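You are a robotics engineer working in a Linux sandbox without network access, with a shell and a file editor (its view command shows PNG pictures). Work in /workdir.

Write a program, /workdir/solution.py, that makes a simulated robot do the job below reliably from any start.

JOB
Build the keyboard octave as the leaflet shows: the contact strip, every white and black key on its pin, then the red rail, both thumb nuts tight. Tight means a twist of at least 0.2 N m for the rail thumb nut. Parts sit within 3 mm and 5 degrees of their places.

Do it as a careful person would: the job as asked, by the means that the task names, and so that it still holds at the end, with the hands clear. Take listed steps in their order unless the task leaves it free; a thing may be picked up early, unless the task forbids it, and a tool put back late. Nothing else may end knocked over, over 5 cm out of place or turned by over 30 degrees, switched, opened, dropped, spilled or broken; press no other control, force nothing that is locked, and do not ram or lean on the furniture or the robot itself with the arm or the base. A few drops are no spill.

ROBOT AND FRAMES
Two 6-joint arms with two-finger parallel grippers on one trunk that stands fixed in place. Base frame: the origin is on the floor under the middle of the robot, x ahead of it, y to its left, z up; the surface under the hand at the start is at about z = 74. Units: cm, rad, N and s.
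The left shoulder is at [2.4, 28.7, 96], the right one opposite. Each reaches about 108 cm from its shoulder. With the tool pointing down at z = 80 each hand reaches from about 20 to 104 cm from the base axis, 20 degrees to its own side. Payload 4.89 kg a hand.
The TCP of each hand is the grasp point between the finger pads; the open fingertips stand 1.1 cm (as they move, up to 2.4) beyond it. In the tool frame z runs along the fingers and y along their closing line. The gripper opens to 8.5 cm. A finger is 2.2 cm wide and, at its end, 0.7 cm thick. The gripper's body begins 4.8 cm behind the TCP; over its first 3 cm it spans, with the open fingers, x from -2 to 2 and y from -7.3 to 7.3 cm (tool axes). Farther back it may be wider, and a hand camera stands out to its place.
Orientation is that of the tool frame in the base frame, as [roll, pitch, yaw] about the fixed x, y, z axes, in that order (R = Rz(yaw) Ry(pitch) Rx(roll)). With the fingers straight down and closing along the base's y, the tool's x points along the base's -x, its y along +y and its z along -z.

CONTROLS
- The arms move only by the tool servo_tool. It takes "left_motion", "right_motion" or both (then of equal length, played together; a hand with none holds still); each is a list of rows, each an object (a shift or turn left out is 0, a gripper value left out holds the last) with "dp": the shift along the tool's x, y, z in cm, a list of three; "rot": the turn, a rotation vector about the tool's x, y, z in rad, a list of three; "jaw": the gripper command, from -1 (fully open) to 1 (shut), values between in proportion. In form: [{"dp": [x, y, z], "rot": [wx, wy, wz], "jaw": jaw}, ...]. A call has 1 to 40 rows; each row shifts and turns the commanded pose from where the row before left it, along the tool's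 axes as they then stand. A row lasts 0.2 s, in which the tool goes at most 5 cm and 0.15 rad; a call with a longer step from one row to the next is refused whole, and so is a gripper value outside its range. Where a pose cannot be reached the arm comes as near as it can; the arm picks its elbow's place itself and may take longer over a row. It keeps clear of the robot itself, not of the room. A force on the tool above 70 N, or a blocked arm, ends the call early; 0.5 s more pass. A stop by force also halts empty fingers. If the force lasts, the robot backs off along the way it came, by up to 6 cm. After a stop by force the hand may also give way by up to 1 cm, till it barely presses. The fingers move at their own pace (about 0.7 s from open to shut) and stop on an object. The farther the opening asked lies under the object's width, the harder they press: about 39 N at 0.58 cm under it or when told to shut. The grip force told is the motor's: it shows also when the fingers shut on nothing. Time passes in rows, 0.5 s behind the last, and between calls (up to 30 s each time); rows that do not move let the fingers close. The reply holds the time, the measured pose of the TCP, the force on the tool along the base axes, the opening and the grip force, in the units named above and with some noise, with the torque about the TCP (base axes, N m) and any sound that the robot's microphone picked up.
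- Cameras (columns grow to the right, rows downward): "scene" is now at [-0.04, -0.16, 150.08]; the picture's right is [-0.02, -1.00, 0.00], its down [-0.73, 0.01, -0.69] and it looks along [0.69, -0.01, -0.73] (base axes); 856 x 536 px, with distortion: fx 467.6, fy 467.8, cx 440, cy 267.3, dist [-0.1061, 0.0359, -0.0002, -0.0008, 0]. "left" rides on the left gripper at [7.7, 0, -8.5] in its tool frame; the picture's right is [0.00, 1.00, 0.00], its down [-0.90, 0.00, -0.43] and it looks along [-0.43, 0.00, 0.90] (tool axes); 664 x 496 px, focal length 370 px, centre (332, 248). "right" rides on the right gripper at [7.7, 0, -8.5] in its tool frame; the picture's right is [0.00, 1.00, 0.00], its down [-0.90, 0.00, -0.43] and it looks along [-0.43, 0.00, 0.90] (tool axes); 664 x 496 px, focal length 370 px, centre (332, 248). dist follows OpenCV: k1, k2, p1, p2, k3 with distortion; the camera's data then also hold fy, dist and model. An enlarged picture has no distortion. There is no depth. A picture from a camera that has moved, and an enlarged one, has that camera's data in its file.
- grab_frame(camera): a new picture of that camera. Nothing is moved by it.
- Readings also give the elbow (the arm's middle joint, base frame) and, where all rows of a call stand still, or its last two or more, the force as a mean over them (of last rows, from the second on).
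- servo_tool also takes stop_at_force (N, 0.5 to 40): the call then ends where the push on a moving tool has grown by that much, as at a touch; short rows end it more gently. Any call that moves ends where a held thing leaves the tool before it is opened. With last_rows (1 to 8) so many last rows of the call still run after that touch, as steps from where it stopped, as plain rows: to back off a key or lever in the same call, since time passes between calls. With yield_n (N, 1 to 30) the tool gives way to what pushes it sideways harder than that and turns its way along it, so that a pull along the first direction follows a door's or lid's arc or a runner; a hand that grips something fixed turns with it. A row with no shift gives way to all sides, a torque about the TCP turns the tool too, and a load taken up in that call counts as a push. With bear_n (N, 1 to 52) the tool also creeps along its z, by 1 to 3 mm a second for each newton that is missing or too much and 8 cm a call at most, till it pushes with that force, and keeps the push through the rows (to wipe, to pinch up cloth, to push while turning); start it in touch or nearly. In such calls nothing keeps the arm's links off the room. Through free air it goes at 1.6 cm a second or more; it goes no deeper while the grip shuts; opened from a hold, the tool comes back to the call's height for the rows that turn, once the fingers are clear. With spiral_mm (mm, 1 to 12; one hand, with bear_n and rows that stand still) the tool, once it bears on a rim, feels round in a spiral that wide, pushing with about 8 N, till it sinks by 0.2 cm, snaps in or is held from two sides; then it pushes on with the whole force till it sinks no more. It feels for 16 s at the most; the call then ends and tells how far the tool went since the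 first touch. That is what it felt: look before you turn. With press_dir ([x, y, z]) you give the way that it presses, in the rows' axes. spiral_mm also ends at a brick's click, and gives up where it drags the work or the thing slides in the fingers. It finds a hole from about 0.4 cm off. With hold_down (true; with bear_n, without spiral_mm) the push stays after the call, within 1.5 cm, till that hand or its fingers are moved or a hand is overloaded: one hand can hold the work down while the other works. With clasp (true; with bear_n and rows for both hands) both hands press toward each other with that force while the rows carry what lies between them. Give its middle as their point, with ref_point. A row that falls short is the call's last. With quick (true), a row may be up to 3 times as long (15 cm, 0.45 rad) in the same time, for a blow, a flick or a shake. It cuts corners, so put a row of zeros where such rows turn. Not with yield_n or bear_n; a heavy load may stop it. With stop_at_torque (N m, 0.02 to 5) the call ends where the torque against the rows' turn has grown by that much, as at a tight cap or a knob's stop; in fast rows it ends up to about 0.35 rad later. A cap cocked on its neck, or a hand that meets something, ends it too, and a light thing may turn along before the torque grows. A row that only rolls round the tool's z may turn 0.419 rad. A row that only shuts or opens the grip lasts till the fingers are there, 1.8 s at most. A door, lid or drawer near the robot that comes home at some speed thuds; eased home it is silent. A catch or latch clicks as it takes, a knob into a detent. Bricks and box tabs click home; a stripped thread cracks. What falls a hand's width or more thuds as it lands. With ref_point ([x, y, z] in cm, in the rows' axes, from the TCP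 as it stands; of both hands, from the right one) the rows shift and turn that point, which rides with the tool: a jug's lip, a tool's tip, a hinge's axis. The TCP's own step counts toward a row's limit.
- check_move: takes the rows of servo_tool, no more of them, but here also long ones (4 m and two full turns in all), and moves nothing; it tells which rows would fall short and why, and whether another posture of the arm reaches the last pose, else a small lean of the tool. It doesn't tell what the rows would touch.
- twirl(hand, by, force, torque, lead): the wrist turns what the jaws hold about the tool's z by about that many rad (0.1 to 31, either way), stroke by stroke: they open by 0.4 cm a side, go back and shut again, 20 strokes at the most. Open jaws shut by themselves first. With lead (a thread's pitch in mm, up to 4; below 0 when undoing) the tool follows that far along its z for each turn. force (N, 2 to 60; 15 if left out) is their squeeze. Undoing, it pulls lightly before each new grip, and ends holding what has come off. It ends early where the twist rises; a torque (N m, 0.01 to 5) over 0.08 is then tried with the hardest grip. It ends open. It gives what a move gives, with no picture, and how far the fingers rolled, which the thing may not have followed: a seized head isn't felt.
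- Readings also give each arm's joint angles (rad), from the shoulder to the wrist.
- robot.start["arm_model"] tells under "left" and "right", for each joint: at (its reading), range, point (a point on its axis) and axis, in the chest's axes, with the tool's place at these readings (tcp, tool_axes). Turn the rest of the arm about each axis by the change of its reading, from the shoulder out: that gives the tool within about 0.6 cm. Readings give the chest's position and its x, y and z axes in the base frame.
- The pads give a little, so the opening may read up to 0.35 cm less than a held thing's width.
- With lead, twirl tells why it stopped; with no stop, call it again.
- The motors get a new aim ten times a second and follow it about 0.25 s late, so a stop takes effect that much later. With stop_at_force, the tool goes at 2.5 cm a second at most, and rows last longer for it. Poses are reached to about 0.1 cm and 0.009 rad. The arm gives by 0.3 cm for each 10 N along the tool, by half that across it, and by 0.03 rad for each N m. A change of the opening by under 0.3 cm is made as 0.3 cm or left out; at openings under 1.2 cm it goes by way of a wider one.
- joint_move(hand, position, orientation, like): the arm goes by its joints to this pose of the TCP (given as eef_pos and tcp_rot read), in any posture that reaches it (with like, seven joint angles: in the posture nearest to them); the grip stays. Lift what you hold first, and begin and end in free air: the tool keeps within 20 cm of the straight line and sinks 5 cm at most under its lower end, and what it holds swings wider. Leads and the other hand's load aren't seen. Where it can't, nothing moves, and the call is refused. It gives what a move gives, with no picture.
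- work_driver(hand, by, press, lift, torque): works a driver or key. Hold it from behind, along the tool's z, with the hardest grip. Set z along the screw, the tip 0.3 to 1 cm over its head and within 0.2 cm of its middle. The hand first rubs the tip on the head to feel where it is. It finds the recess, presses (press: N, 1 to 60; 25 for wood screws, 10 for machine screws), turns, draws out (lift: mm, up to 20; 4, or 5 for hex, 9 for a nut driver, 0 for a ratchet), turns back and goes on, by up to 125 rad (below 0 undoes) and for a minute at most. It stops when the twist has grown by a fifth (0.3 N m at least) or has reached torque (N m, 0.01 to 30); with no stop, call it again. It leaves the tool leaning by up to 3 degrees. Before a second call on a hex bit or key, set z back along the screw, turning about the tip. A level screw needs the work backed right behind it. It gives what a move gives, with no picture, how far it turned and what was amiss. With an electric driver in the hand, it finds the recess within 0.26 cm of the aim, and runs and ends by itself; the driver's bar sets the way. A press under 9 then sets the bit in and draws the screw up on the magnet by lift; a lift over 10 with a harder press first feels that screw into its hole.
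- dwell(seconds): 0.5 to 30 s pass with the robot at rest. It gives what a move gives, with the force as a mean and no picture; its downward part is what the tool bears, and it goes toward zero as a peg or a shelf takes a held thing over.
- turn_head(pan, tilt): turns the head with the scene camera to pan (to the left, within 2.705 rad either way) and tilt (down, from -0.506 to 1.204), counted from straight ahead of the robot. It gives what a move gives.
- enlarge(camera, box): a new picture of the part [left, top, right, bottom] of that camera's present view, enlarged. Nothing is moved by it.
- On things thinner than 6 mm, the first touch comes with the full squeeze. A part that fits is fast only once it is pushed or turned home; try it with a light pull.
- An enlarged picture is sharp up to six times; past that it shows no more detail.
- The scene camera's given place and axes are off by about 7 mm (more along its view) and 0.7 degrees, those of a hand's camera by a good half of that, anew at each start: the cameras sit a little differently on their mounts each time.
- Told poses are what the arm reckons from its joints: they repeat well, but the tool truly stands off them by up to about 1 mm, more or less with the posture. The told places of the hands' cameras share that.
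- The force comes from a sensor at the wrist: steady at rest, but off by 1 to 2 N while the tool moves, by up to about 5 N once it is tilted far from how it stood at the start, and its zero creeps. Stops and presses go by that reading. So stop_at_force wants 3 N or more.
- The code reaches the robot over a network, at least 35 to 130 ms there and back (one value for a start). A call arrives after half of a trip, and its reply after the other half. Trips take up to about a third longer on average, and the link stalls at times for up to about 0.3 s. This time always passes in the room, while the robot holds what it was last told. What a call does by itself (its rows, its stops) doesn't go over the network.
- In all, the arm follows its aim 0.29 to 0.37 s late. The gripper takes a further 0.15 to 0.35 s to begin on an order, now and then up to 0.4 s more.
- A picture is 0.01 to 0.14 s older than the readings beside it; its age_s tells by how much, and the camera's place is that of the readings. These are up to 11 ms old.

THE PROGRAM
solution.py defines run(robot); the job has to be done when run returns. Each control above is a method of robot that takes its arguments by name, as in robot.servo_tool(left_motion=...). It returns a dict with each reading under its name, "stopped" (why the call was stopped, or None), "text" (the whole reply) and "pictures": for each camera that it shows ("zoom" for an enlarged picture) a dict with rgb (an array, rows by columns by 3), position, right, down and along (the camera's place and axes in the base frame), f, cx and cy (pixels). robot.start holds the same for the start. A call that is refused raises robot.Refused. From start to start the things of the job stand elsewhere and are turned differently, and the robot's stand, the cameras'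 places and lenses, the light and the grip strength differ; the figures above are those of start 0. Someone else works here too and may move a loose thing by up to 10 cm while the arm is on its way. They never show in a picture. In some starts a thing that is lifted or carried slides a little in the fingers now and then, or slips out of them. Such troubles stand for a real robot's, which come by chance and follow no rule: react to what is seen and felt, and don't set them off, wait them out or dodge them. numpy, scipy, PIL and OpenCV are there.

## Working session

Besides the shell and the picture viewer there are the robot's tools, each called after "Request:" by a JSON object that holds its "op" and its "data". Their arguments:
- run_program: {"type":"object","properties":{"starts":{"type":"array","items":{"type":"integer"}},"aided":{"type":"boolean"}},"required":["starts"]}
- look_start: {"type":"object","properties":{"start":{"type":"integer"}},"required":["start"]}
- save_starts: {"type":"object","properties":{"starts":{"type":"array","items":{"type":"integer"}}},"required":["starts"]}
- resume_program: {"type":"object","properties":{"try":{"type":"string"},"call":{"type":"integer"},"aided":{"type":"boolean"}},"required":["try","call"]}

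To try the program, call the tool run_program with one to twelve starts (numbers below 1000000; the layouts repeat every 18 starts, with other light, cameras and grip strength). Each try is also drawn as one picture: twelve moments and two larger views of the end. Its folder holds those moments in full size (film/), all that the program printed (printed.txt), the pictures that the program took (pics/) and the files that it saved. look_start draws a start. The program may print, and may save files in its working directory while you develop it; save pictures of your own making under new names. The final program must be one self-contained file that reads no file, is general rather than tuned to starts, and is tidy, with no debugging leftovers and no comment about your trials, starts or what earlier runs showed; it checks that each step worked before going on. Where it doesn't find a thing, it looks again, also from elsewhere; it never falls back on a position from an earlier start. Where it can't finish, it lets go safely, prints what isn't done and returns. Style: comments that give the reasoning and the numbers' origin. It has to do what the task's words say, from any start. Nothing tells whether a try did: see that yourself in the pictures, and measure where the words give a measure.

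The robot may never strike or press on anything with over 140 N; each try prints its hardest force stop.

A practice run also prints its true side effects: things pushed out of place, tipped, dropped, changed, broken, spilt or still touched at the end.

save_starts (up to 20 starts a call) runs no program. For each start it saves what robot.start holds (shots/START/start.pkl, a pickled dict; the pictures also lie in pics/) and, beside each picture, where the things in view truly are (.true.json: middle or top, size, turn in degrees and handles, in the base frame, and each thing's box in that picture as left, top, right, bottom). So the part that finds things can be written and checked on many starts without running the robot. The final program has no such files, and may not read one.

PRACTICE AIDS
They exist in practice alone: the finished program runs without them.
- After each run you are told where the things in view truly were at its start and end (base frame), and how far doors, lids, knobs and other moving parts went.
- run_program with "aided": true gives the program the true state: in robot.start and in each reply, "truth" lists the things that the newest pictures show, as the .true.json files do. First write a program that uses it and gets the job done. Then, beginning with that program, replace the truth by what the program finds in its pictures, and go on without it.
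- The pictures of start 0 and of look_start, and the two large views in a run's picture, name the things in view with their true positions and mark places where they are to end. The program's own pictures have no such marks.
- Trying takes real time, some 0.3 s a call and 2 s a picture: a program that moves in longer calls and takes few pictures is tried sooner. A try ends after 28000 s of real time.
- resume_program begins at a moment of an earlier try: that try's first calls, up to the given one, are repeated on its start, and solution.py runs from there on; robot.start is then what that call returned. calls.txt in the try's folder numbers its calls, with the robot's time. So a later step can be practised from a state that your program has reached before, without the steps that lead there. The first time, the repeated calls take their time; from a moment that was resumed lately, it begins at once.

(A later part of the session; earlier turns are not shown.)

```bash
cd /workdir; export OMP_NUM_THREADS=1; for s in 1013 1014; do for f in $(ls runs/020_start$s/pics/*left.json | awk -F/ '{n=$NF+0; if (n>95 && n<140) print}'); do echo $(basename $f) $(cut -c1-150 $f); done; done
```

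```text
097_left.json {"position": [70.76, 17.68, 99.64], "right": [0.2758, 0.9613, -0.0006], "down": [0.8678, -0.2487, 0.4302], "along": [0.4135, -0.1192, -0.9027], "f": 3
099_left.json {"position": [77.36, 37.94, 99.64], "right": [0.2745, 0.9616, -0.0016], "down": [0.8681, -0.247, 0.4304], "along": [0.4135, -0.1195, -0.9026], "f": 36
102_left.json {"position": [78.58, 40.09, 100.88], "right": [0.9995, 0.0317, 0.001], "down": [0.0282, -0.9011, 0.4328], "along": [0.0148, -0.4326, -0.9015], "f": 36
104_left.json {"position": [95.98, 41.37, 102.42], "right": [0.9804, 0.0391, 0.1929], "down": [-0.0507, -0.8968, 0.4396], "along": [0.1902, -0.4408, -0.8772], "f":
106_left.json {"position": [84.58, 40.59, 101.75], "right": [0.9993, 0.0389, 0.0034], "down": [0.0336, -0.901, 0.4325], "along": [0.0199, -0.4321, -0.9016], "f": 36
108_left.json {"position": [98.4, 41.23, 103.82], "right": [0.9411, 0.0384, 0.3358], "down": [-0.1224, -0.8875, 0.4444], "along": [0.315, -0.4594, -0.8305], "f": 36
111_left.json {"position": [71.23, 26.5, 99.78], "right": [0.0001, 1.0, -0.0038], "down": [0.9044, 0.0015, 0.4268], "along": [0.4268, -0.0035, -0.9044], "f": 369.6,
113_left.json {"position": [71.32, 47.72, 99.72], "right": [0.001, 1.0, 0.0024], "down": [0.904, -0.0019, 0.4276], "along": [0.4276, 0.0018, -0.904], "f": 369.6, "c
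116_left.json {"position": [72.16, 31.77, 99.64], "right": [-0.072, 0.9974, 0.0006], "down": [0.8994, 0.0646, 0.4323], "along": [0.4311, 0.0317, -0.9018], "f": 369.
118_left.json {"position": [71.07, 53.28, 99.63], "right": [-0.0724, 0.9974, -0.0004], "down": [0.8996, 0.0655, 0.4319], "along": [0.4308, 0.0309, -0.9019], "f": 36
121_left.json {"position": [89.87, 27.76, 91.81], "right": [-1.0, 0.0022, -0.0011], "down": [0.0014, 0.9024, 0.431], "along": [0.002, 0.431, -0.9024], "f": 369.6, "
130_left.json {"position": [79.05, 40.7, 100.81], "right": [1.0, 0.0026, -0.0072], "down": [0.0053, -0.9035, 0.4283], "along": [-0.0054, -0.4284, -0.9035], "f": 369
132_left.json {"position": [95.98, 40.89, 102.55], "right": [0.9794, 0.0048, 0.2018], "down": [-0.0859, -0.8946, 0.4384], "along": [0.1826, -0.4468, -0.8758], "f":
134_left.json {"position": [90.21, 26.73, 91.98], "right": [-1.0, -0.0032, 0.0006], "down": [-0.0027, 0.9034, 0.4288], "along": [-0.0019, 0.4288, -0.9034], "f": 369
096_left.json {"position": [50.26, 14.21, 99.71], "right": [-0.4067, 0.9135, 0.0005], "down": [0.825, 0.3671, 0.4297], "along": [0.3924, 0.1751, -0.903], "f": 369.6
099_left.json {"position": [79.21, 25.37, 101.87], "right": [0.9993, 0.0388, -0.0018], "down": [0.0357, -0.9028, 0.4286], "along": [0.015, -0.4283, -0.9035], "f": 3
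101_left.json {"position": [94.75, 28.0, 103.41], "right": [0.9573, 0.0529, 0.2844], "down": [-0.0991, -0.8636, 0.4942], "along": [0.2717, -0.5013, -0.8216], "f": 3
103_left.json {"position": [73.39, 25.11, 100.87], "right": [0.9995, 0.0343, 0.0023], "down": [0.03, -0.9031, 0.4283], "along": [0.0167, -0.428, -0.9036], "f": 369.
105_left.json {"position": [93.54, 26.53, 101.53], "right": [0.9953, 0.0353, 0.0895], "down": [-0.0101, -0.8869, 0.4617], "along": [0.0957, -0.4604, -0.8825], "f":
108_left.json {"position": [66.32, 11.41, 99.55], "right": [-0.0034, 1.0, 0.0], "down": [0.901, 0.0031, 0.434], "along": [0.434, 0.0015, -0.901], "f": 369.6, "cx":
110_left.json {"position": [66.14, 32.53, 99.76], "right": [0.0061, 1.0, 0.003], "down": [0.9047, -0.0069, 0.426], "along": [0.4261, 0.0001, -0.9047], "f": 369.6, "
113_left.json {"position": [67.14, 16.79, 99.67], "right": [-0.0761, 0.9971, -0.0063], "down": [0.9001, 0.0714, 0.4297], "along": [0.4288, 0.0271, -0.9029], "f": 36
115_left.json {"position": [65.62, 38.28, 99.7], "right": [-0.067, 0.9977, -0.0005], "down": [0.9, 0.0606, 0.4317], "along": [0.4307, 0.0285, -0.9021], "f": 369.6,
118_left.json {"position": [59.6, 24.49, 99.66], "right": [0.0668, 0.9978, -0.0], "down": [0.9017, -0.0603, 0.4281], "along": [0.4271, -0.0285, -0.9037], "f": 369.6
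120_left.json {"position": [61.36, 45.78, 99.73], "right": [0.0668, 0.9978, -0.0021], "down": [0.9015, -0.0594, 0.4285], "along": [0.4274, -0.0305, -0.9035], "f": 3
123_left.json {"position": [84.81, 12.74, 91.73], "right": [-1.0, 0.005, -0.0051], "down": [0.0023, 0.9009, 0.4339], "along": [0.0068, 0.434, -0.9009], "f": 369.6,
132_left.json {"position": [74.06, 25.67, 100.8], "right": [1.0, -0.0006, -0.002], "down": [0.0004, -0.9026, 0.4307], "along": [-0.0021, -0.4307, -0.9026], "f": 369
134_left.json {"position": [93.75, 26.37, 101.57], "right": [0.9953, 0.0015, 0.0964], "down": [-0.0424, -0.891, 0.4519], "along": [0.0866, -0.4539, -0.8868], "f": 3
136_left.json {"position": [85.01, 11.75, 91.95], "right": [-1.0, -0.0033, -0.002], "down": [-0.0039, 0.9035, 0.4285], "along": [0.0004, 0.4285, -0.9035], "f": 369.
```

```bash
cd /workdir && md5sum solution.py dev/final_v1.py && wc -l solution.py && ls src dev runs | head -100
```

```text
10552796792862f7db7c4c1f6e2f6c7d  solution.py
10552796792862f7db7c4c1f6e2f6c7d  dev/final_v1.py
1762 solution.py
dev:
b_ch.py
b_data.py
b_keys.py
b_pad.py
b_pad2.py
base0.py
build.py
bundle.py
cal.pkl
cal2.pkl
ch.pkl
collect.py
collect2.py
data.py
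ed.py
ex1.py
ex2.py
ex3.py
ex4.py
ex_sp.py
final_v1.py
fr.py
h_data.py
h_fit.py
held.pkl
idn.py
insp.pkl
kin0.py
lib.py
meas0.py
meas1.py
meas2.py
meas3.py
meas4.py
meas5.py
mk_insp.py
mkworld.py
model.py
mont.py
mtools.py
names.py
probe_lift.py
rp.py
s_ins.py
s_insp.py
samples.pkl
t_bad.py
t_board.py
t_c2.py
t_c3.py
t_c4.py
t_c5.py
t_cal.py
t_col.py
t_find.py
t_fuzz.py
t_g.py
t_g2.py
t_hand.py
t_head.py
t_id.py
t_id2.py
t_nut.py
t_nutpic.py
t_plan.py
t_roll.py
t_s8.py
t_slot.py
t_smoke.py
t_strip.py
t_tip.py
t_v.py
t_x.py
tail.py
tkin.py
tmp.py
two.py
worlds.py
zoomat.py

runs:
002_start1
003_start2
004_start2
005_start2
006_start2
007_start2
008_start19
008_start23
008_start32
009_start36
009_start40
009_start44
009_start47
009_start51
009_start56
009_start60
009_start66
009_start75
```

```bash
cd /workdir && cat src/00_head.py src/10_geom.py src/20_shapes.py
```

```text
"""Build the keyboard octave: contact strip, white keys, black keys, rail, thumb nuts.

The head camera finds the chassis, on which both hand cameras are then calibrated.
Every loose part is identified from two close views, looked at once more before
it is gripped, measured in the fingers, lowered onto its pins by touch and pressed
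home. A key that lies on its side is passed from hand to hand; one that lies
awkwardly is first laid on the mat. The nuts are tightened by the wrist's torque.
A part that has been moved, missed or dropped is searched for and taken anew.
"""

import itertools
from contextlib import suppress
from dataclasses import dataclass
from functools import lru_cache
from typing import Callable

import cv2
import numpy as np
from numpy.linalg import inv, norm
from scipy.optimize import least_squares
from scipy.spatial import ConvexHull, KDTree
from scipy.spatial.transform import Rotation


class Trouble(Exception):
    """A step did not work out; the caller looks again or gives up."""


# ----------------------------------------------------------------------------
# Poses are 4 x 4 matrices; lengths are in cm and angles in rad.
# ----------------------------------------------------------------------------

def rigid(shift=(0, 0, 0), turn=(0, 0, 0)):
    pose = np.eye(4)
    pose[:3, :3] = cv2.Rodrigues(np.array(turn, float))[0]
    pose[:3, 3] = shift
    return pose


def rot_x(angle):
    return rigid(turn=(angle, 0, 0))


def rot_y(angle):
    return rigid(turn=(0, angle, 0))


def rot_z(angle):
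    return rigid(turn=(0, 0, angle))


def raised(pose, height):
    return rigid((0, 0, height)) @ pose


def backed_off(pose, distance):
    return pose @ rigid((0, 0, -distance))


def carry(pose, points):
    return np.asarray(points) @ pose[:3, :3].T + pose[:3, 3]


def rotvec(pose):
    return Rotation.from_matrix(pose[:3, :3]).as_rotvec()


def shifted(pose, change):
    """The pose after a shift and a turn (six numbers) in its own axes."""
    return pose @ rigid(change[:3], change[3:])


def difference(pose, other):
    """Shift and turn from one pose to another, in the axes of the first."""
    change = inv(pose) @ other
    return np.r_[change[:3, 3], rotvec(change)]


def heading(pose):
    return np.arctan2(pose[1, 0], pose[0, 0])


def wrap(angle):
    return (angle + np.pi) % (2 * np.pi) - np.pi


def unit(vector):
    return vector / np.maximum(norm(vector, axis=-1, keepdims=True), 1e-9)


DOWN = rot_y(np.pi)     # fingers down, closing along y, camera on the robot's side


# ----------------------------------------------------------------------------
# Shapes. One model of each thing serves for fitting it to pictures, for
# telling what it hides, and for keeping clear of it.
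# ----------------------------------------------------------------------------

def box(x, y, z):
    return np.array(list(itertools.product(x, y, z)), float)


def circle(x, y, z, radius, sides=16):
    angle = np.arange(sides) * 2 * np.pi / sides
    return np.c_[x + radius * np.cos(angle), y + radius * np.sin(angle), np.full(sides, z)]


def peg(x, y, heights, radius, sides=8):
    return np.vstack([circle(x, y, z, radius, sides) for z in heights])


class Shape:
    """A union of convex solids, each given by its corners. Marks are outlines
    of holes on a level face, as (corners, +1 on top or -1 beneath)."""

    def __init__(self, solids, marks=(), spacing=0.3, glossy=False):
        self.solids, self.marks, self.glossy = solids, marks, glossy
        planes, edges = [], []
        for corners in solids:
            hull = ConvexHull(corners)
            faces = np.unique(hull.equations.round(6) + 0.0, axis=0)
            planes.append(faces)
            on = abs(corners @ faces[:, :3].T + faces[:, 3]) < 1e-3
            for a, b in itertools.combinations(range(len(faces)), 2):
                ends = corners[on[:, a] & on[:, b]]
                if len(ends) == 2:
                    edges.append((*ends, faces[a, :3], faces[b, :3]))
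        for ring, side in marks:
            face = np.array([0, 0, side])
            edges += [(a, b, face, face) for a, b in zip(ring, np.roll(ring, 1, 0))]
        self.planes = np.vstack(planes)
        self.first = np.cumsum([0] + [len(p) for p in planes[:-1]])
        rows = []
        for a, b, face, other in edges:
            count = int(np.ceil(norm(b - a) / spacing))
            rows += [np.r_[a + (b - a) * (i + 0.5) / count, (b - a) / count, face, other] for i in range(count)]
        points, steps, faces, others = np.split(np.array(rows), 4, axis=1)
        # Where another solid covers one of its two faces, an edge is only a seam.
        self.is_mark = (faces == others).all(1)
        real = self.is_mark | ((self.gap(points + 0.02 * faces - 0.005 * others) > 0)
                               & (self.gap(points + 0.02 * others - 0.005 * faces) > 0))
        self.points, self.steps, self.faces, self.others, self.is_mark = (
            a[real] for a in (points, steps, faces, others, self.is_mark))
        self.corners = np.vstack(solids)
        self.hull = np.r_[self.corners, self.points]
        self.middle = (self.corners.min(0) + self.corners.max(0)) / 2
        self.radius = norm(self.corners - self.middle, axis=1).max()

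    def gap(self, points):
        """About how far each point lies outside the shape (inside: below zero)."""
        beyond = self.planes[:, :3] @ points.T + self.planes[:, 3:]
        return np.maximum.reduceat(beyond, self.first).min(0)

    def hides(self, points, eye):
        """Whether the line from each point to the eye passes through the shape."""
        start = self.planes[:, :3] @ points.T + self.planes[:, 3:] + 0.02
        rate = (self.planes[:, :3] @ eye + self.planes[:, 3])[:, None] + 0.02 - start
        crossing = -start / np.where(abs(rate) < 1e-9, 1e-9, rate)
        enters = np.maximum.reduceat(np.where(rate <= -1e-9, crossing, 0).clip(0), self.first)
        leaves = np.minimum.reduceat(np.where(rate > -1e-9, crossing, 1).clip(None, 1), self.first)
        return (enters < leaves).any(0)


@dataclass(eq=False)
class Body:
    shape: Shape
    pose: np.ndarray

    @property
    def middle(self):
        return carry(self.pose, self.shape.middle)

    @property
    def lowest(self):
        return carry(self.pose, self.shape.corners)[:, 2].min()

    def gap(self, other):
        """The least distance between two bodies, to within the spacing of their edge points."""
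        mine, theirs = carry(self.pose, self.shape.corners), carry(other.pose, other.shape.corners)
        apart = np.maximum(mine.min(0) - theirs.max(0), theirs.min(0) - mine.max(0)).max()
        if apart > 3:
            return apart
        return min(one.shape.gap(carry(inv(one.pose) @ two.pose, two.shape.hull)).min()
                   for one, two in ((self, other), (other, self)))


def clear(bodies, obstacles, margin):
    return all(body.gap(obstacle) > margin for obstacle in obstacles for body in bodies)


# All sizes below were measured in the hand cameras' pictures. A part's frame
# lies in the middle of its underside, with x along it, toward a key's hole.

def through_hole(x, top, radius):
    return [(circle(x, 0, top, radius, 10), 1), (circle(x, 0, 0, radius, 10), -1)]


def white_key(right, left):
    """A head and a tail, which is notched to 0.545 from the middle."""
    return Shape([box((-7.5, -2.7), (-1.115, 1.115), (0, 1.8)), box((-2.7, 7.5), (-right, left), (0, 1.8))],
                 through_hole(6.5, 1.8, 0.2), spacing=0.2)


RIGHT_NOTCHED, LEFT_NOTCHED = white_key(0.545, 1.115), white_key(1.115, 0.545)
TWICE_NOTCHED = white_key(0.545, 0.545)
BLACK_KEY = Shape([np.r_[box((-5.05, 2.5), (-0.55, 0.55), (0, 1.8)), box((-4.55, 2.5), (-0.46, 0.46), [2.9])],
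                   box((2.5, 5.05), (-0.55, 0.55), (0, 1.8))], through_hole(4.05, 1.8, 0.21), 0.2, glossy=True)
STRIP = Shape([box((-9.5, 9.5), (-1, 1), (0, 0.3)), box((-7.95, 7.95), (-0.9, 0.9), (0.3, 0.45))],
              through_hole(-8.8, 0.3, 0.25) + through_hole(8.8, 0.3, 0.25))
RAIL = Shape([box((-11, 11), (-1.1, 1.1), (0, 0.9))], through_hole(-10, 0.9, 0.35) + through_hole(10, 0.9, 0.35))
NUT = Shape([peg(0, 0, (0.3, 1.3), 1.24, 24), peg(0, 0, (0, 0.3), 0.75, 16)], through_hole(0, 1.3, 0.32), spacing=0.2)

# The chassis' frame lies in the middle of its plate's top, with x toward the pins and y
# toward the low notes. An octave is 16.5 cm wide, and the pins stand half a white key apart.
PLATE_THICKNESS, PIN_X, PIN_PITCH, STUD_Y = 0.6, 6.5, 16.5 / 14, 10.0
CHASSIS = Shape(
    [box((-8, 8), (-11.45, 11.45), (-PLATE_THICKNESS, 0)),
     box((5.3, 7.8), (-8.3, 8.3), (0, 1.0)),                        # bar that carries the pins
     box((-2.2, -1.4), (-8.3, 8.3), (0, 1.0))]                      # bar that the keys rest on
    + [box((-6.39, -5.45), (y - 0.79, y + 0.79), (0, 2.44)) for y in np.arange(-6, 7, 2) * PIN_PITCH]
    + [peg(PIN_X, k * PIN_PITCH, (1.0, 2.6), 0.15) for k in range(-6, 7) if k != 1]
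    + [solid for side in (-1, 1) for solid in (
        peg(1.7, 8.8 * side, (0, 1.35), 0.16),                      # pin for the strip
        peg(PIN_X, STUD_Y * side, (0, 2.85), 0.7, 16),
        peg(PIN_X, STUD_Y * side, (2.85, 4.9), 0.3))], spacing=0.4)

FULL_OPEN = 8.5
# The hand camera's nominal place in the tool frame (columns: right, down, along).
CAMERA = rigid((7.7, 0, -8.5), (0, -np.radians(25.5), 0)) @ rot_z(np.pi / 2)


def tip_reach(opening):
    """How far the fingertips stand beyond the TCP. They swing on links 5.7 cm
    long, from 1.1 cm when open to 2.4 cm when nearly shut."""
    return np.sqrt(5.7 ** 2 - (opening / 2 - 0.6) ** 2) - 3.3


@lru_cache(maxsize=None)
def hand_shape(opening, with_camera):
    """Pads, pad carriers, finger links, body and camera in the tool frame."""
    inner, tip = opening / 2, tip_reach(opening)
    sections = [(1.1, [(inner, tip), (inner + 0.7, tip), (inner + 0.7, tip - 3.75), (inner, tip - 3.75)]),
                (1.1, [(inner + 0.5, tip - 0.63), (inner + 1.15, tip - 0.63), (inner + 1.4, tip - 1.15),
                       (inner + 1.5, tip - 3.75), (inner + 0.5, tip - 3.75)]),
                (1.4, [(inner + 1.4, tip - 3.4), (inner + 3.1, tip - 4.7), (max(6.3, inner + 3.1), -5.8),
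                       (6.5, -8.5), (2, -8.5)]),
                (2.0, [(inner, tip - 3.9), (inner + 1.4, tip - 3.9), (2.2, -8.5), (0.6, -8.5)])]
    solids = [np.array([(x, side * y, z) for y, z in outline for x in (-half, half)])
              for half, outline in sections for side in (-1, 1)]
    camera = carry(CAMERA, box((-3, 3), (-2.2, 2.2), (-3.5, 0.3)))
    return Shape(solids + [peg(0, 0, (-26, -7.8), 4.8)] + [camera] * with_camera, spacing=0.6)


def hand_at(pose, opening, with_camera=True):
    return Body(hand_shape(round(float(np.clip(opening, 0, FULL_OPEN)), 1), with_camera), pose)
```

```bash
cd /workdir && cat src/30_arm.py src/40_vision.py
```

```text
# ----------------------------------------------------------------------------
# Arms
# ----------------------------------------------------------------------------

def jaw_order(opening):
    return float(np.clip(1 - 2 * opening / FULL_OPEN, -1, 1))


class Arm:
    """One arm: its reach, its moves and the true place of its camera."""

    def __init__(self, robot, name):
        self.robot, self.name = robot, name
        self.side = 1 if name == "left" else -1
        self.mount = Body(None, np.eye(4))      # the true camera frame within the told one
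        self.load, self.held = None, None       # the part in the fingers, and its pose in the tool frame
        self.home = rigid((43, 47 * self.side, 100)) @ DOWN     # out of the head's and the other arm's way
        self.note(robot.start)
        model = robot.start["arm_model"][name]
        point, axis = np.array(model["point"]), np.array(model["axis"])
        links = point[[3, 4]] - point[[1, 3]]               # upper arm and forearm
        self.shoulder = point[0] + robot.start["chest position"]
        self.stretch = norm(np.cross(links, axis[1]), axis=1).sum()
        self.offset = (point[5] - point[0]) @ axis[1]       # wrist beside the arm's plane
        self.wrist_link = abs((point[6] - point[5]) @ axis[5])
        wrist = point[5] + axis[5] * ((point[6] - point[5]) @ axis[5])
        self.hand_link = norm(model["tcp"] - wrist)

    def note(self, reply):
        self.reply = reply
        self.pose = rigid(reply[self.name + "_eef_pos"],
                          Rotation.from_euler("xyz", reply[self.name + "_tcp_rot"]).as_rotvec())
        self.opening = reply[self.name + "_grip_width"]
        if self.load:
            self.load.pose = self.pose @ self.held
        return reply

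    def bodies(self, pose, opening):
        """The hand at a pose, and what it holds."""
        return [hand_at(pose, opening)] + ([Body(self.load.shape, pose @ self.held)] if self.load else [])

    def look(self):
        picture = self.robot.grab_frame(camera=self.name)["pictures"][self.name]
        # The opening of a firm grip reads a little less than it is.
        return View(picture, self.mount, [hand_at(self.pose, self.opening + 0.05, with_camera=False)])

    def posture(self, pose):
        """Closed-form wrist geometry for a tool pose: the spare reach, the
        last joint's angle, and the two wrist points."""
        wrist = pose[:3, 3] - self.hand_link * pose[:3, 2]
        out = wrist - self.shoulder
        span = max(np.hypot(out[0], out[1]), abs(self.offset) + 1)
        pan = np.arctan2(out[1], out[0]) - np.arcsin(self.offset / span)
        across = np.array([-np.sin(pan), np.cos(pan), 0])
        link = unit(np.cross(pose[:3, 2], across))
        forearm_end = wrist - self.wrist_link * link
        spare = self.stretch - norm(np.cross(forearm_end - self.shoulder, across))
        roll = np.arctan2(link @ pose[:3, 1], -link @ pose[:3, 0])
        return spare, roll, wrist, forearm_end

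    def reaches(self, *poses, spare=0.8):
        """The elbow keeps a little bend and the last joint stays 0.07 rad off its stop."""
        return all(s > spare and abs(roll) < 2.98 for s, roll, _, _ in map(self.posture, poses))

    def radial(self, point):
        """The horizontal direction from the shoulder to a point, as an angle."""
        return np.arctan2(point[1] - self.shoulder[1], point[0] - self.shoulder[0])

    def path(self, start, goal, step, turn):
        """Poses along a straight line. The roll about the tool's z is taken
        the way round that does not run into the last joint's stop."""
        roll = self.posture(goal)[1] - self.posture(start)[1]
        swing = rotvec(goal @ rot_z(-roll) @ inv(start))
        shift = goal[:3, 3] - start[:3, 3]
        angle = norm(swing + roll * unit(start[:3, 2] + goal[:3, 2]))
        count = max(1, int(np.ceil(max(norm(shift) / step, angle / turn))))
        poses = []
        for part in np.arange(1, count + 1) / count:
            pose = rigid(turn=swing * part) @ start @ rot_z(roll * part)
            pose[:3, 3] = start[:3, 3] + shift * part
            poses.append(pose)
        return poses

    def route(self, goals, step, turn):
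        """Poses through the goals, with a still row at each so as not to cut the corner."""
        poses = []
        for goal in goals:
            if not poses or not np.allclose(goal, poses[-1]):
                poses += poses[-1:] + self.path(poses[-1] if poses else self.pose, goal, step, turn)
        return poses

    def play(self, poses, opening=None, rest=0, origin=None, **options):
        """Send the poses as rows; True if a call was stopped early. Rows go on from the commanded pose.
        In free air the measured one stands for it; a hand that is held back needs it given as origin."""
        rows, last = [], self.pose if origin is None else origin
        for pose in poses:
            change = difference(last, pose)
            rows.append({"dp": change[:3].tolist(), "rot": change[3:].tolist()})
            last = pose
        rows += [{"dp": [0, 0, 0]} for _ in range(rest)]
        if opening is not None:
            rows[0]["jaw"] = jaw_order(opening)
        for first in range(0, len(rows), 40):
            try:
                self.note(self.robot.servo_tool(**{self.name + "_motion": rows[first:first + 40]}, **options))
            except self.robot.Refused as refusal:
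                raise Trouble(f"a move was refused: {refusal}") from refusal
            if self.reply["stopped"]:
                return True
        return False

    def move(self, *goals, opening=None, step=4.5, turn=0.14, rest=1):
        """Go through the goals in free air."""
        stopped = self.play(self.route(goals, step, turn), opening, rest)
        if stopped or norm(self.pose[:3, 3] - goals[-1][:3, 3]) > 1.0:
            raise Trouble(f"the {self.name} arm did not arrive: {self.reply['stopped']}")

    def feel(self, *goals, force, step):
        """Go through the goals until something is touched; True if it was. A stop comes
        about a row late, and each mm of that adds 3 N: so the step sets how gentle it is."""
        return self.play(self.route(goals, step, 0.05), stop_at_force=force)

    def set_jaws(self, opening):
        self.note(self.robot.servo_tool(**{self.name + "_motion": [{"jaw": jaw_order(opening)}]}))

    def twist(self, axis):
        """The torque on the hand about the vertical through a point, in N m."""
        lever = (self.pose[:3, 3] - axis) / 100
        return self.reply[self.name + "_ft_torque"][2] + np.cross(lever, self.reply[self.name + "_force"])[2]

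    def viewpoints(self, target, distance, yaw, aside=0.0, lean=0.0):
        """Tool poses in reach that show the target 11 degrees above the picture's middle, clear
        of the fingers, and by the angle aside to its right; the least outward lean comes first."""
        radial = self.radial(target)
        ray = carry(CAMERA, distance * unit(np.array([np.tan(aside), -0.2, 1])))
        for outward in np.arange(lean, 0.8, 0.05):
            pose = rot_z(radial) @ rot_y(-outward) @ rot_z(yaw - radial) @ DOWN
            pose[:3, 3] = target - carry(pose, ray)
            if self.reaches(pose):
                yield pose

# ----------------------------------------------------------------------------
# Vision. Colour templates propose where parts lie; their shapes are then fitted
# to the edges in one or more pictures, which gives poses to about half a mm.
# ----------------------------------------------------------------------------

USUAL_MAT = (4.4, 4.7, 4.9)     # the mat's log colour at the cameras' usual exposure
FAINT, STRONG = 0.035, 0.2      # contrast per pixel: just above the grain, and a plain edge


class View:
    """A picture without distortion, and the hands that may stand in its way.
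    The camera's mount is a Body, so that a fit can correct it like any other."""

    def __init__(self, picture, mount, hands=()):
        axes = np.column_stack([picture["right"], picture["down"], picture["along"]])
        self.told = rigid(picture["position"], Rotation.from_matrix(axes).as_rotvec())
        self.mount, self.hands = mount, list(hands)
        self.focal = picture["f"]
        self.centre = np.array([picture["cx"], picture["cy"]]) - 0.5    # pixel middles are whole numbers
        self.size = np.array(picture["rgb"].shape[1::-1])
        # In logarithms a contrast is the same in any light; the 25 keeps the grain of dark areas down.
        self.image = np.log(cv2.GaussianBlur(picture["rgb"].astype(np.float32), (0, 0), 0.7) + 25)
        # Colours are counted from the blue mat's, which takes out exposure and colour cast.
        sample = self.image[::4, ::4].reshape(-1, 3)
        mat = sample[(sample[:, 2] - sample[:, 0] > 0.25) & (sample[:, 2] > sample[:, 1] + 0.05)]
        self.image -= np.median(mat, 0) if len(mat) > 200 else np.float32(USUAL_MAT)

    @property
    def pose(self):
        return self.told @ self.mount.pose

    def project(self, points):
        seen = carry(inv(self.pose), points)
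        return seen[..., :2] / np.maximum(seen[..., 2:], 0.1) * self.focal + self.centre

    def colours(self, pixels):
        pixels = pixels.astype(np.float32)
        return cv2.remap(self.image, pixels[..., 0], pixels[..., 1], cv2.INTER_LINEAR,
                         borderMode=cv2.BORDER_REPLICATE)

    def sees(self, points, bodies=()):
        pixels = self.project(points)
        seen = ((pixels > 3) & (pixels < self.size - 4)).all(1)
        for body in [*self.hands, *bodies]:
            back = inv(body.pose)
            local, eye = carry(back, points[seen]), carry(back, self.pose[:3, 3])
            # Only lines that pass through the body's bounding sphere need the exact test.
            near = norm(np.cross(unit(local - eye), body.shape.middle - eye), axis=1) < body.shape.radius
            if near.any():
                seen[np.flatnonzero(seen)[near]] = ~body.shape.hides(local[near], eye)
        return seen


class Outline:
    """The edges of a body that a view shows."""

    def __init__(self, view, body, others=()):
        self.view, self.body, shape = view, body, body.shape
        toward = carry(inv(body.pose), view.pose[:3, 3]) - shape.points
        front, other_front = (toward * shape.faces).sum(1) > 0, (toward * shape.others).sum(1) > 0
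        rim = front != other_front
        flattest = 0.95 if shape.glossy else 0.6    # cosine of the least bend that shows
        crease = front & other_front & (shape.is_mark | ((shape.faces * shape.others).sum(1) < flattest))
        chosen = np.flatnonzero(rim | crease)
        chosen = chosen[view.sees(carry(body.pose, shape.points[chosen]), [body, *others])]
        # The two edges of a face seen edge-on cannot be told apart. Of a matt
        # face the rim shows; a glossy one mirrors what is beyond, so its crease does.
        pixels, shows = view.project(carry(body.pose, shape.points[chosen])), (crease if shape.glossy else rim)[chosen]
        chosen = chosen[shows | (KDTree(pixels[shows]).query(pixels)[0] > 3.5)]
        self.points, self.steps = shape.points[chosen], shape.steps[chosen]
        self.outward = (shape.faces + shape.others)[chosen]
        self.is_rim, self.is_mark = rim[chosen], shape.is_mark[chosen]

    def measure(self, reach):
        """The contrast across each edge point, in half pixels out to the reach
        on both sides, and how the point shifts with the body's and the camera's pose."""
        view, pose = self.view, self.body.pose
        self.pixels = view.project(carry(pose, self.points))
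        along = view.project(carry(pose, self.points + self.steps)) - self.pixels
        self.length, along = norm(along, axis=1), unit(along)
        across = along[:, ::-1] * [1, -1]
        outward = view.project(carry(pose, self.points + 0.1 * self.outward)) - self.pixels
        across *= np.where((across * outward).sum(1) < 0, -1, 1)[:, None]
        line = self.pixels[:, None] + np.arange(-reach - 1, reach + 1.1, 0.5)[:, None] * across[:, None]
        width = np.minimum(self.length / 3, 1.5)[:, None, None] * along[:, None]
        self.profile = sum(view.colours(line + k * width) for k in (-1, 0, 1)) / 3
        self.contrast = norm(self.profile[:, 2:] - self.profile[:, :-2], axis=2)

        relative = inv(view.pose) @ pose
        seen = carry(relative, self.points)
        slope = np.c_[across, -(across * seen[:, :2]).sum(1) / seen[:, 2]] * view.focal / seen[:, 2:]
        own = slope @ relative[:3, :3]
        self.by_body = np.c_[own, np.cross(self.points, own)]
        self.by_mount = -np.c_[slope, np.cross(seen, slope)]
        return self

    def offsets(self, reach):
        """Pixels from each edge point to the best edge near it, and that edge's weight."""
        contrast, plain = self.measure(reach).contrast[:, 1:-1], np.exp(self.profile)
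        # The logarithm would pull a blurred edge toward its dark side, so it is located in plain brightness.
        slope = norm(plain[:, 2:] - plain[:, :-2], axis=2)
        before, here, after = slope[:, :-2], slope[:, 1:-1], slope[:, 2:]
        distance = np.arange(-reach, reach + 0.1, 0.5)
        merit = ((here >= before) & (here > after) & (contrast > FAINT)) * np.minimum(contrast, STRONG)
        best = np.arange(len(here)), (merit * np.exp(-0.5 * (distance / (0.6 * reach)) ** 2)).argmax(1)
        bend = np.minimum(before[best] - 2 * here[best] + after[best], -1e-6)
        offset = distance[best[1]] + 0.25 * np.clip((before[best] - after[best]) / bend, -1, 1)
        return offset, merit[best] / STRONG * np.minimum(self.length / 3, 1)


def outlines(views, bodies, others=()):
    found = [Outline(view, body, [b for b in [*bodies, *others] if b is not body])
             for view in views for body in bodies]
    return [outline for outline in found if len(outline.points)]


def fit(views, slack, others=(), reaches=(6, 4, 3, 2, 2)):
    """Shift bodies (and camera mounts) until their edges lie on the pictures'.
    slack maps each to the uncertainty of its present pose: 3 shifts, 3 turns."""
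    column = {body: slice(6 * i, 6 * i + 6) for i, body in enumerate(slack)}
    expected = {body: body.pose for body in slack}
    stiffness = np.concatenate(list(slack.values())) ** -2.0
    for turn, reach in enumerate(reaches):
        if turn % 3 == 0:
            lines = outlines(views, [body for body in slack if body.shape], others)
        if not lines:
            return
        rows = []
        for line in lines:
            offset, weight = line.offsets(reach)
            slope = np.zeros((len(offset), len(stiffness)))
            for body, by_it in ((line.body, line.by_body), (line.view.mount, line.by_mount)):
                if body in column:
                    slope[:, column[body]] = by_it
            rows.append((slope, offset, weight))
        slope, offset, weight = map(np.concatenate, zip(*rows))
        drift = np.concatenate([difference(expected[body], body.pose) for body in slack])
        change = np.zeros(len(stiffness))
        for _ in range(5):      # reweighted least squares: stray edges count ever less
            weighted = slope.T * weight / (1 + ((slope @ change - offset) / (0.3 * reach)) ** 2)
            change = np.linalg.solve(weighted @ slope + np.diag(stiffness), weighted @ offset - stiffness * drift)
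        for body in slack:
            body.pose = shifted(body.pose, change[column[body]])


def snap(views, body, motions, others=(), likeness=None):
    """Give the body the one of these small motions (rows of shift and turn in its
    own axes) that puts most of its outline on edges and its own colour inside."""
    total = np.zeros(len(motions))
    for line in outlines(views, [body], others):
        shifts = line.measure(1).by_body @ motions.T
        reach = int(np.clip(abs(shifts).max(), 2, 70))
        contrast = np.minimum(line.measure(reach).contrast, STRONG)
        # An edge counts from up to three pixels away, ever less, so that none falls between two motions.
        gain = np.max([cv2.dilate(contrast, np.ones((1, 2 * k + 1))) * (1 - k / 8) for k in range(1, 7)], 0)
        gain *= np.where(line.is_rim | line.is_mark, 1, 0.4)[:, None]
        if likeness:
            gain += 0.005 * line.is_rim[:, None] * np.cumsum(likeness(line.profile[:, 1:-1]) - 0.5, axis=1)
        index = np.clip(np.rint(2 * (shifts + reach)).astype(int) + 1, 0, gain.shape[1] - 1)
        total += line.length @ np.take_along_axis(gain, index, 1)
    body.pose = shifted(body.pose, motions[total.argmax()])


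def level_motions(pose, along, across, turn):
    """A grid of level shifts and turns about the vertical, in the pose's axes."""
    up = pose[2, :3]
    side = unit(np.cross(up, [1, 0, 0]))
    grid = box(*(np.linspace(-span, span, n) for span, n in ((along, 13), (across, 15), (turn, 13))))
    return np.c_[grid[:, :2] @ [np.cross(side, up), side], grid[:, 2:] * up]


def looseness(pose, shift, rise, turn, tilt):
    """Uncertainties along and about the level and the vertical, in a pose's own axes."""
    upright = abs(pose[2, :3]) > 0.7
    return np.r_[np.where(upright, rise, shift), np.where(upright, turn, tilt)]
```

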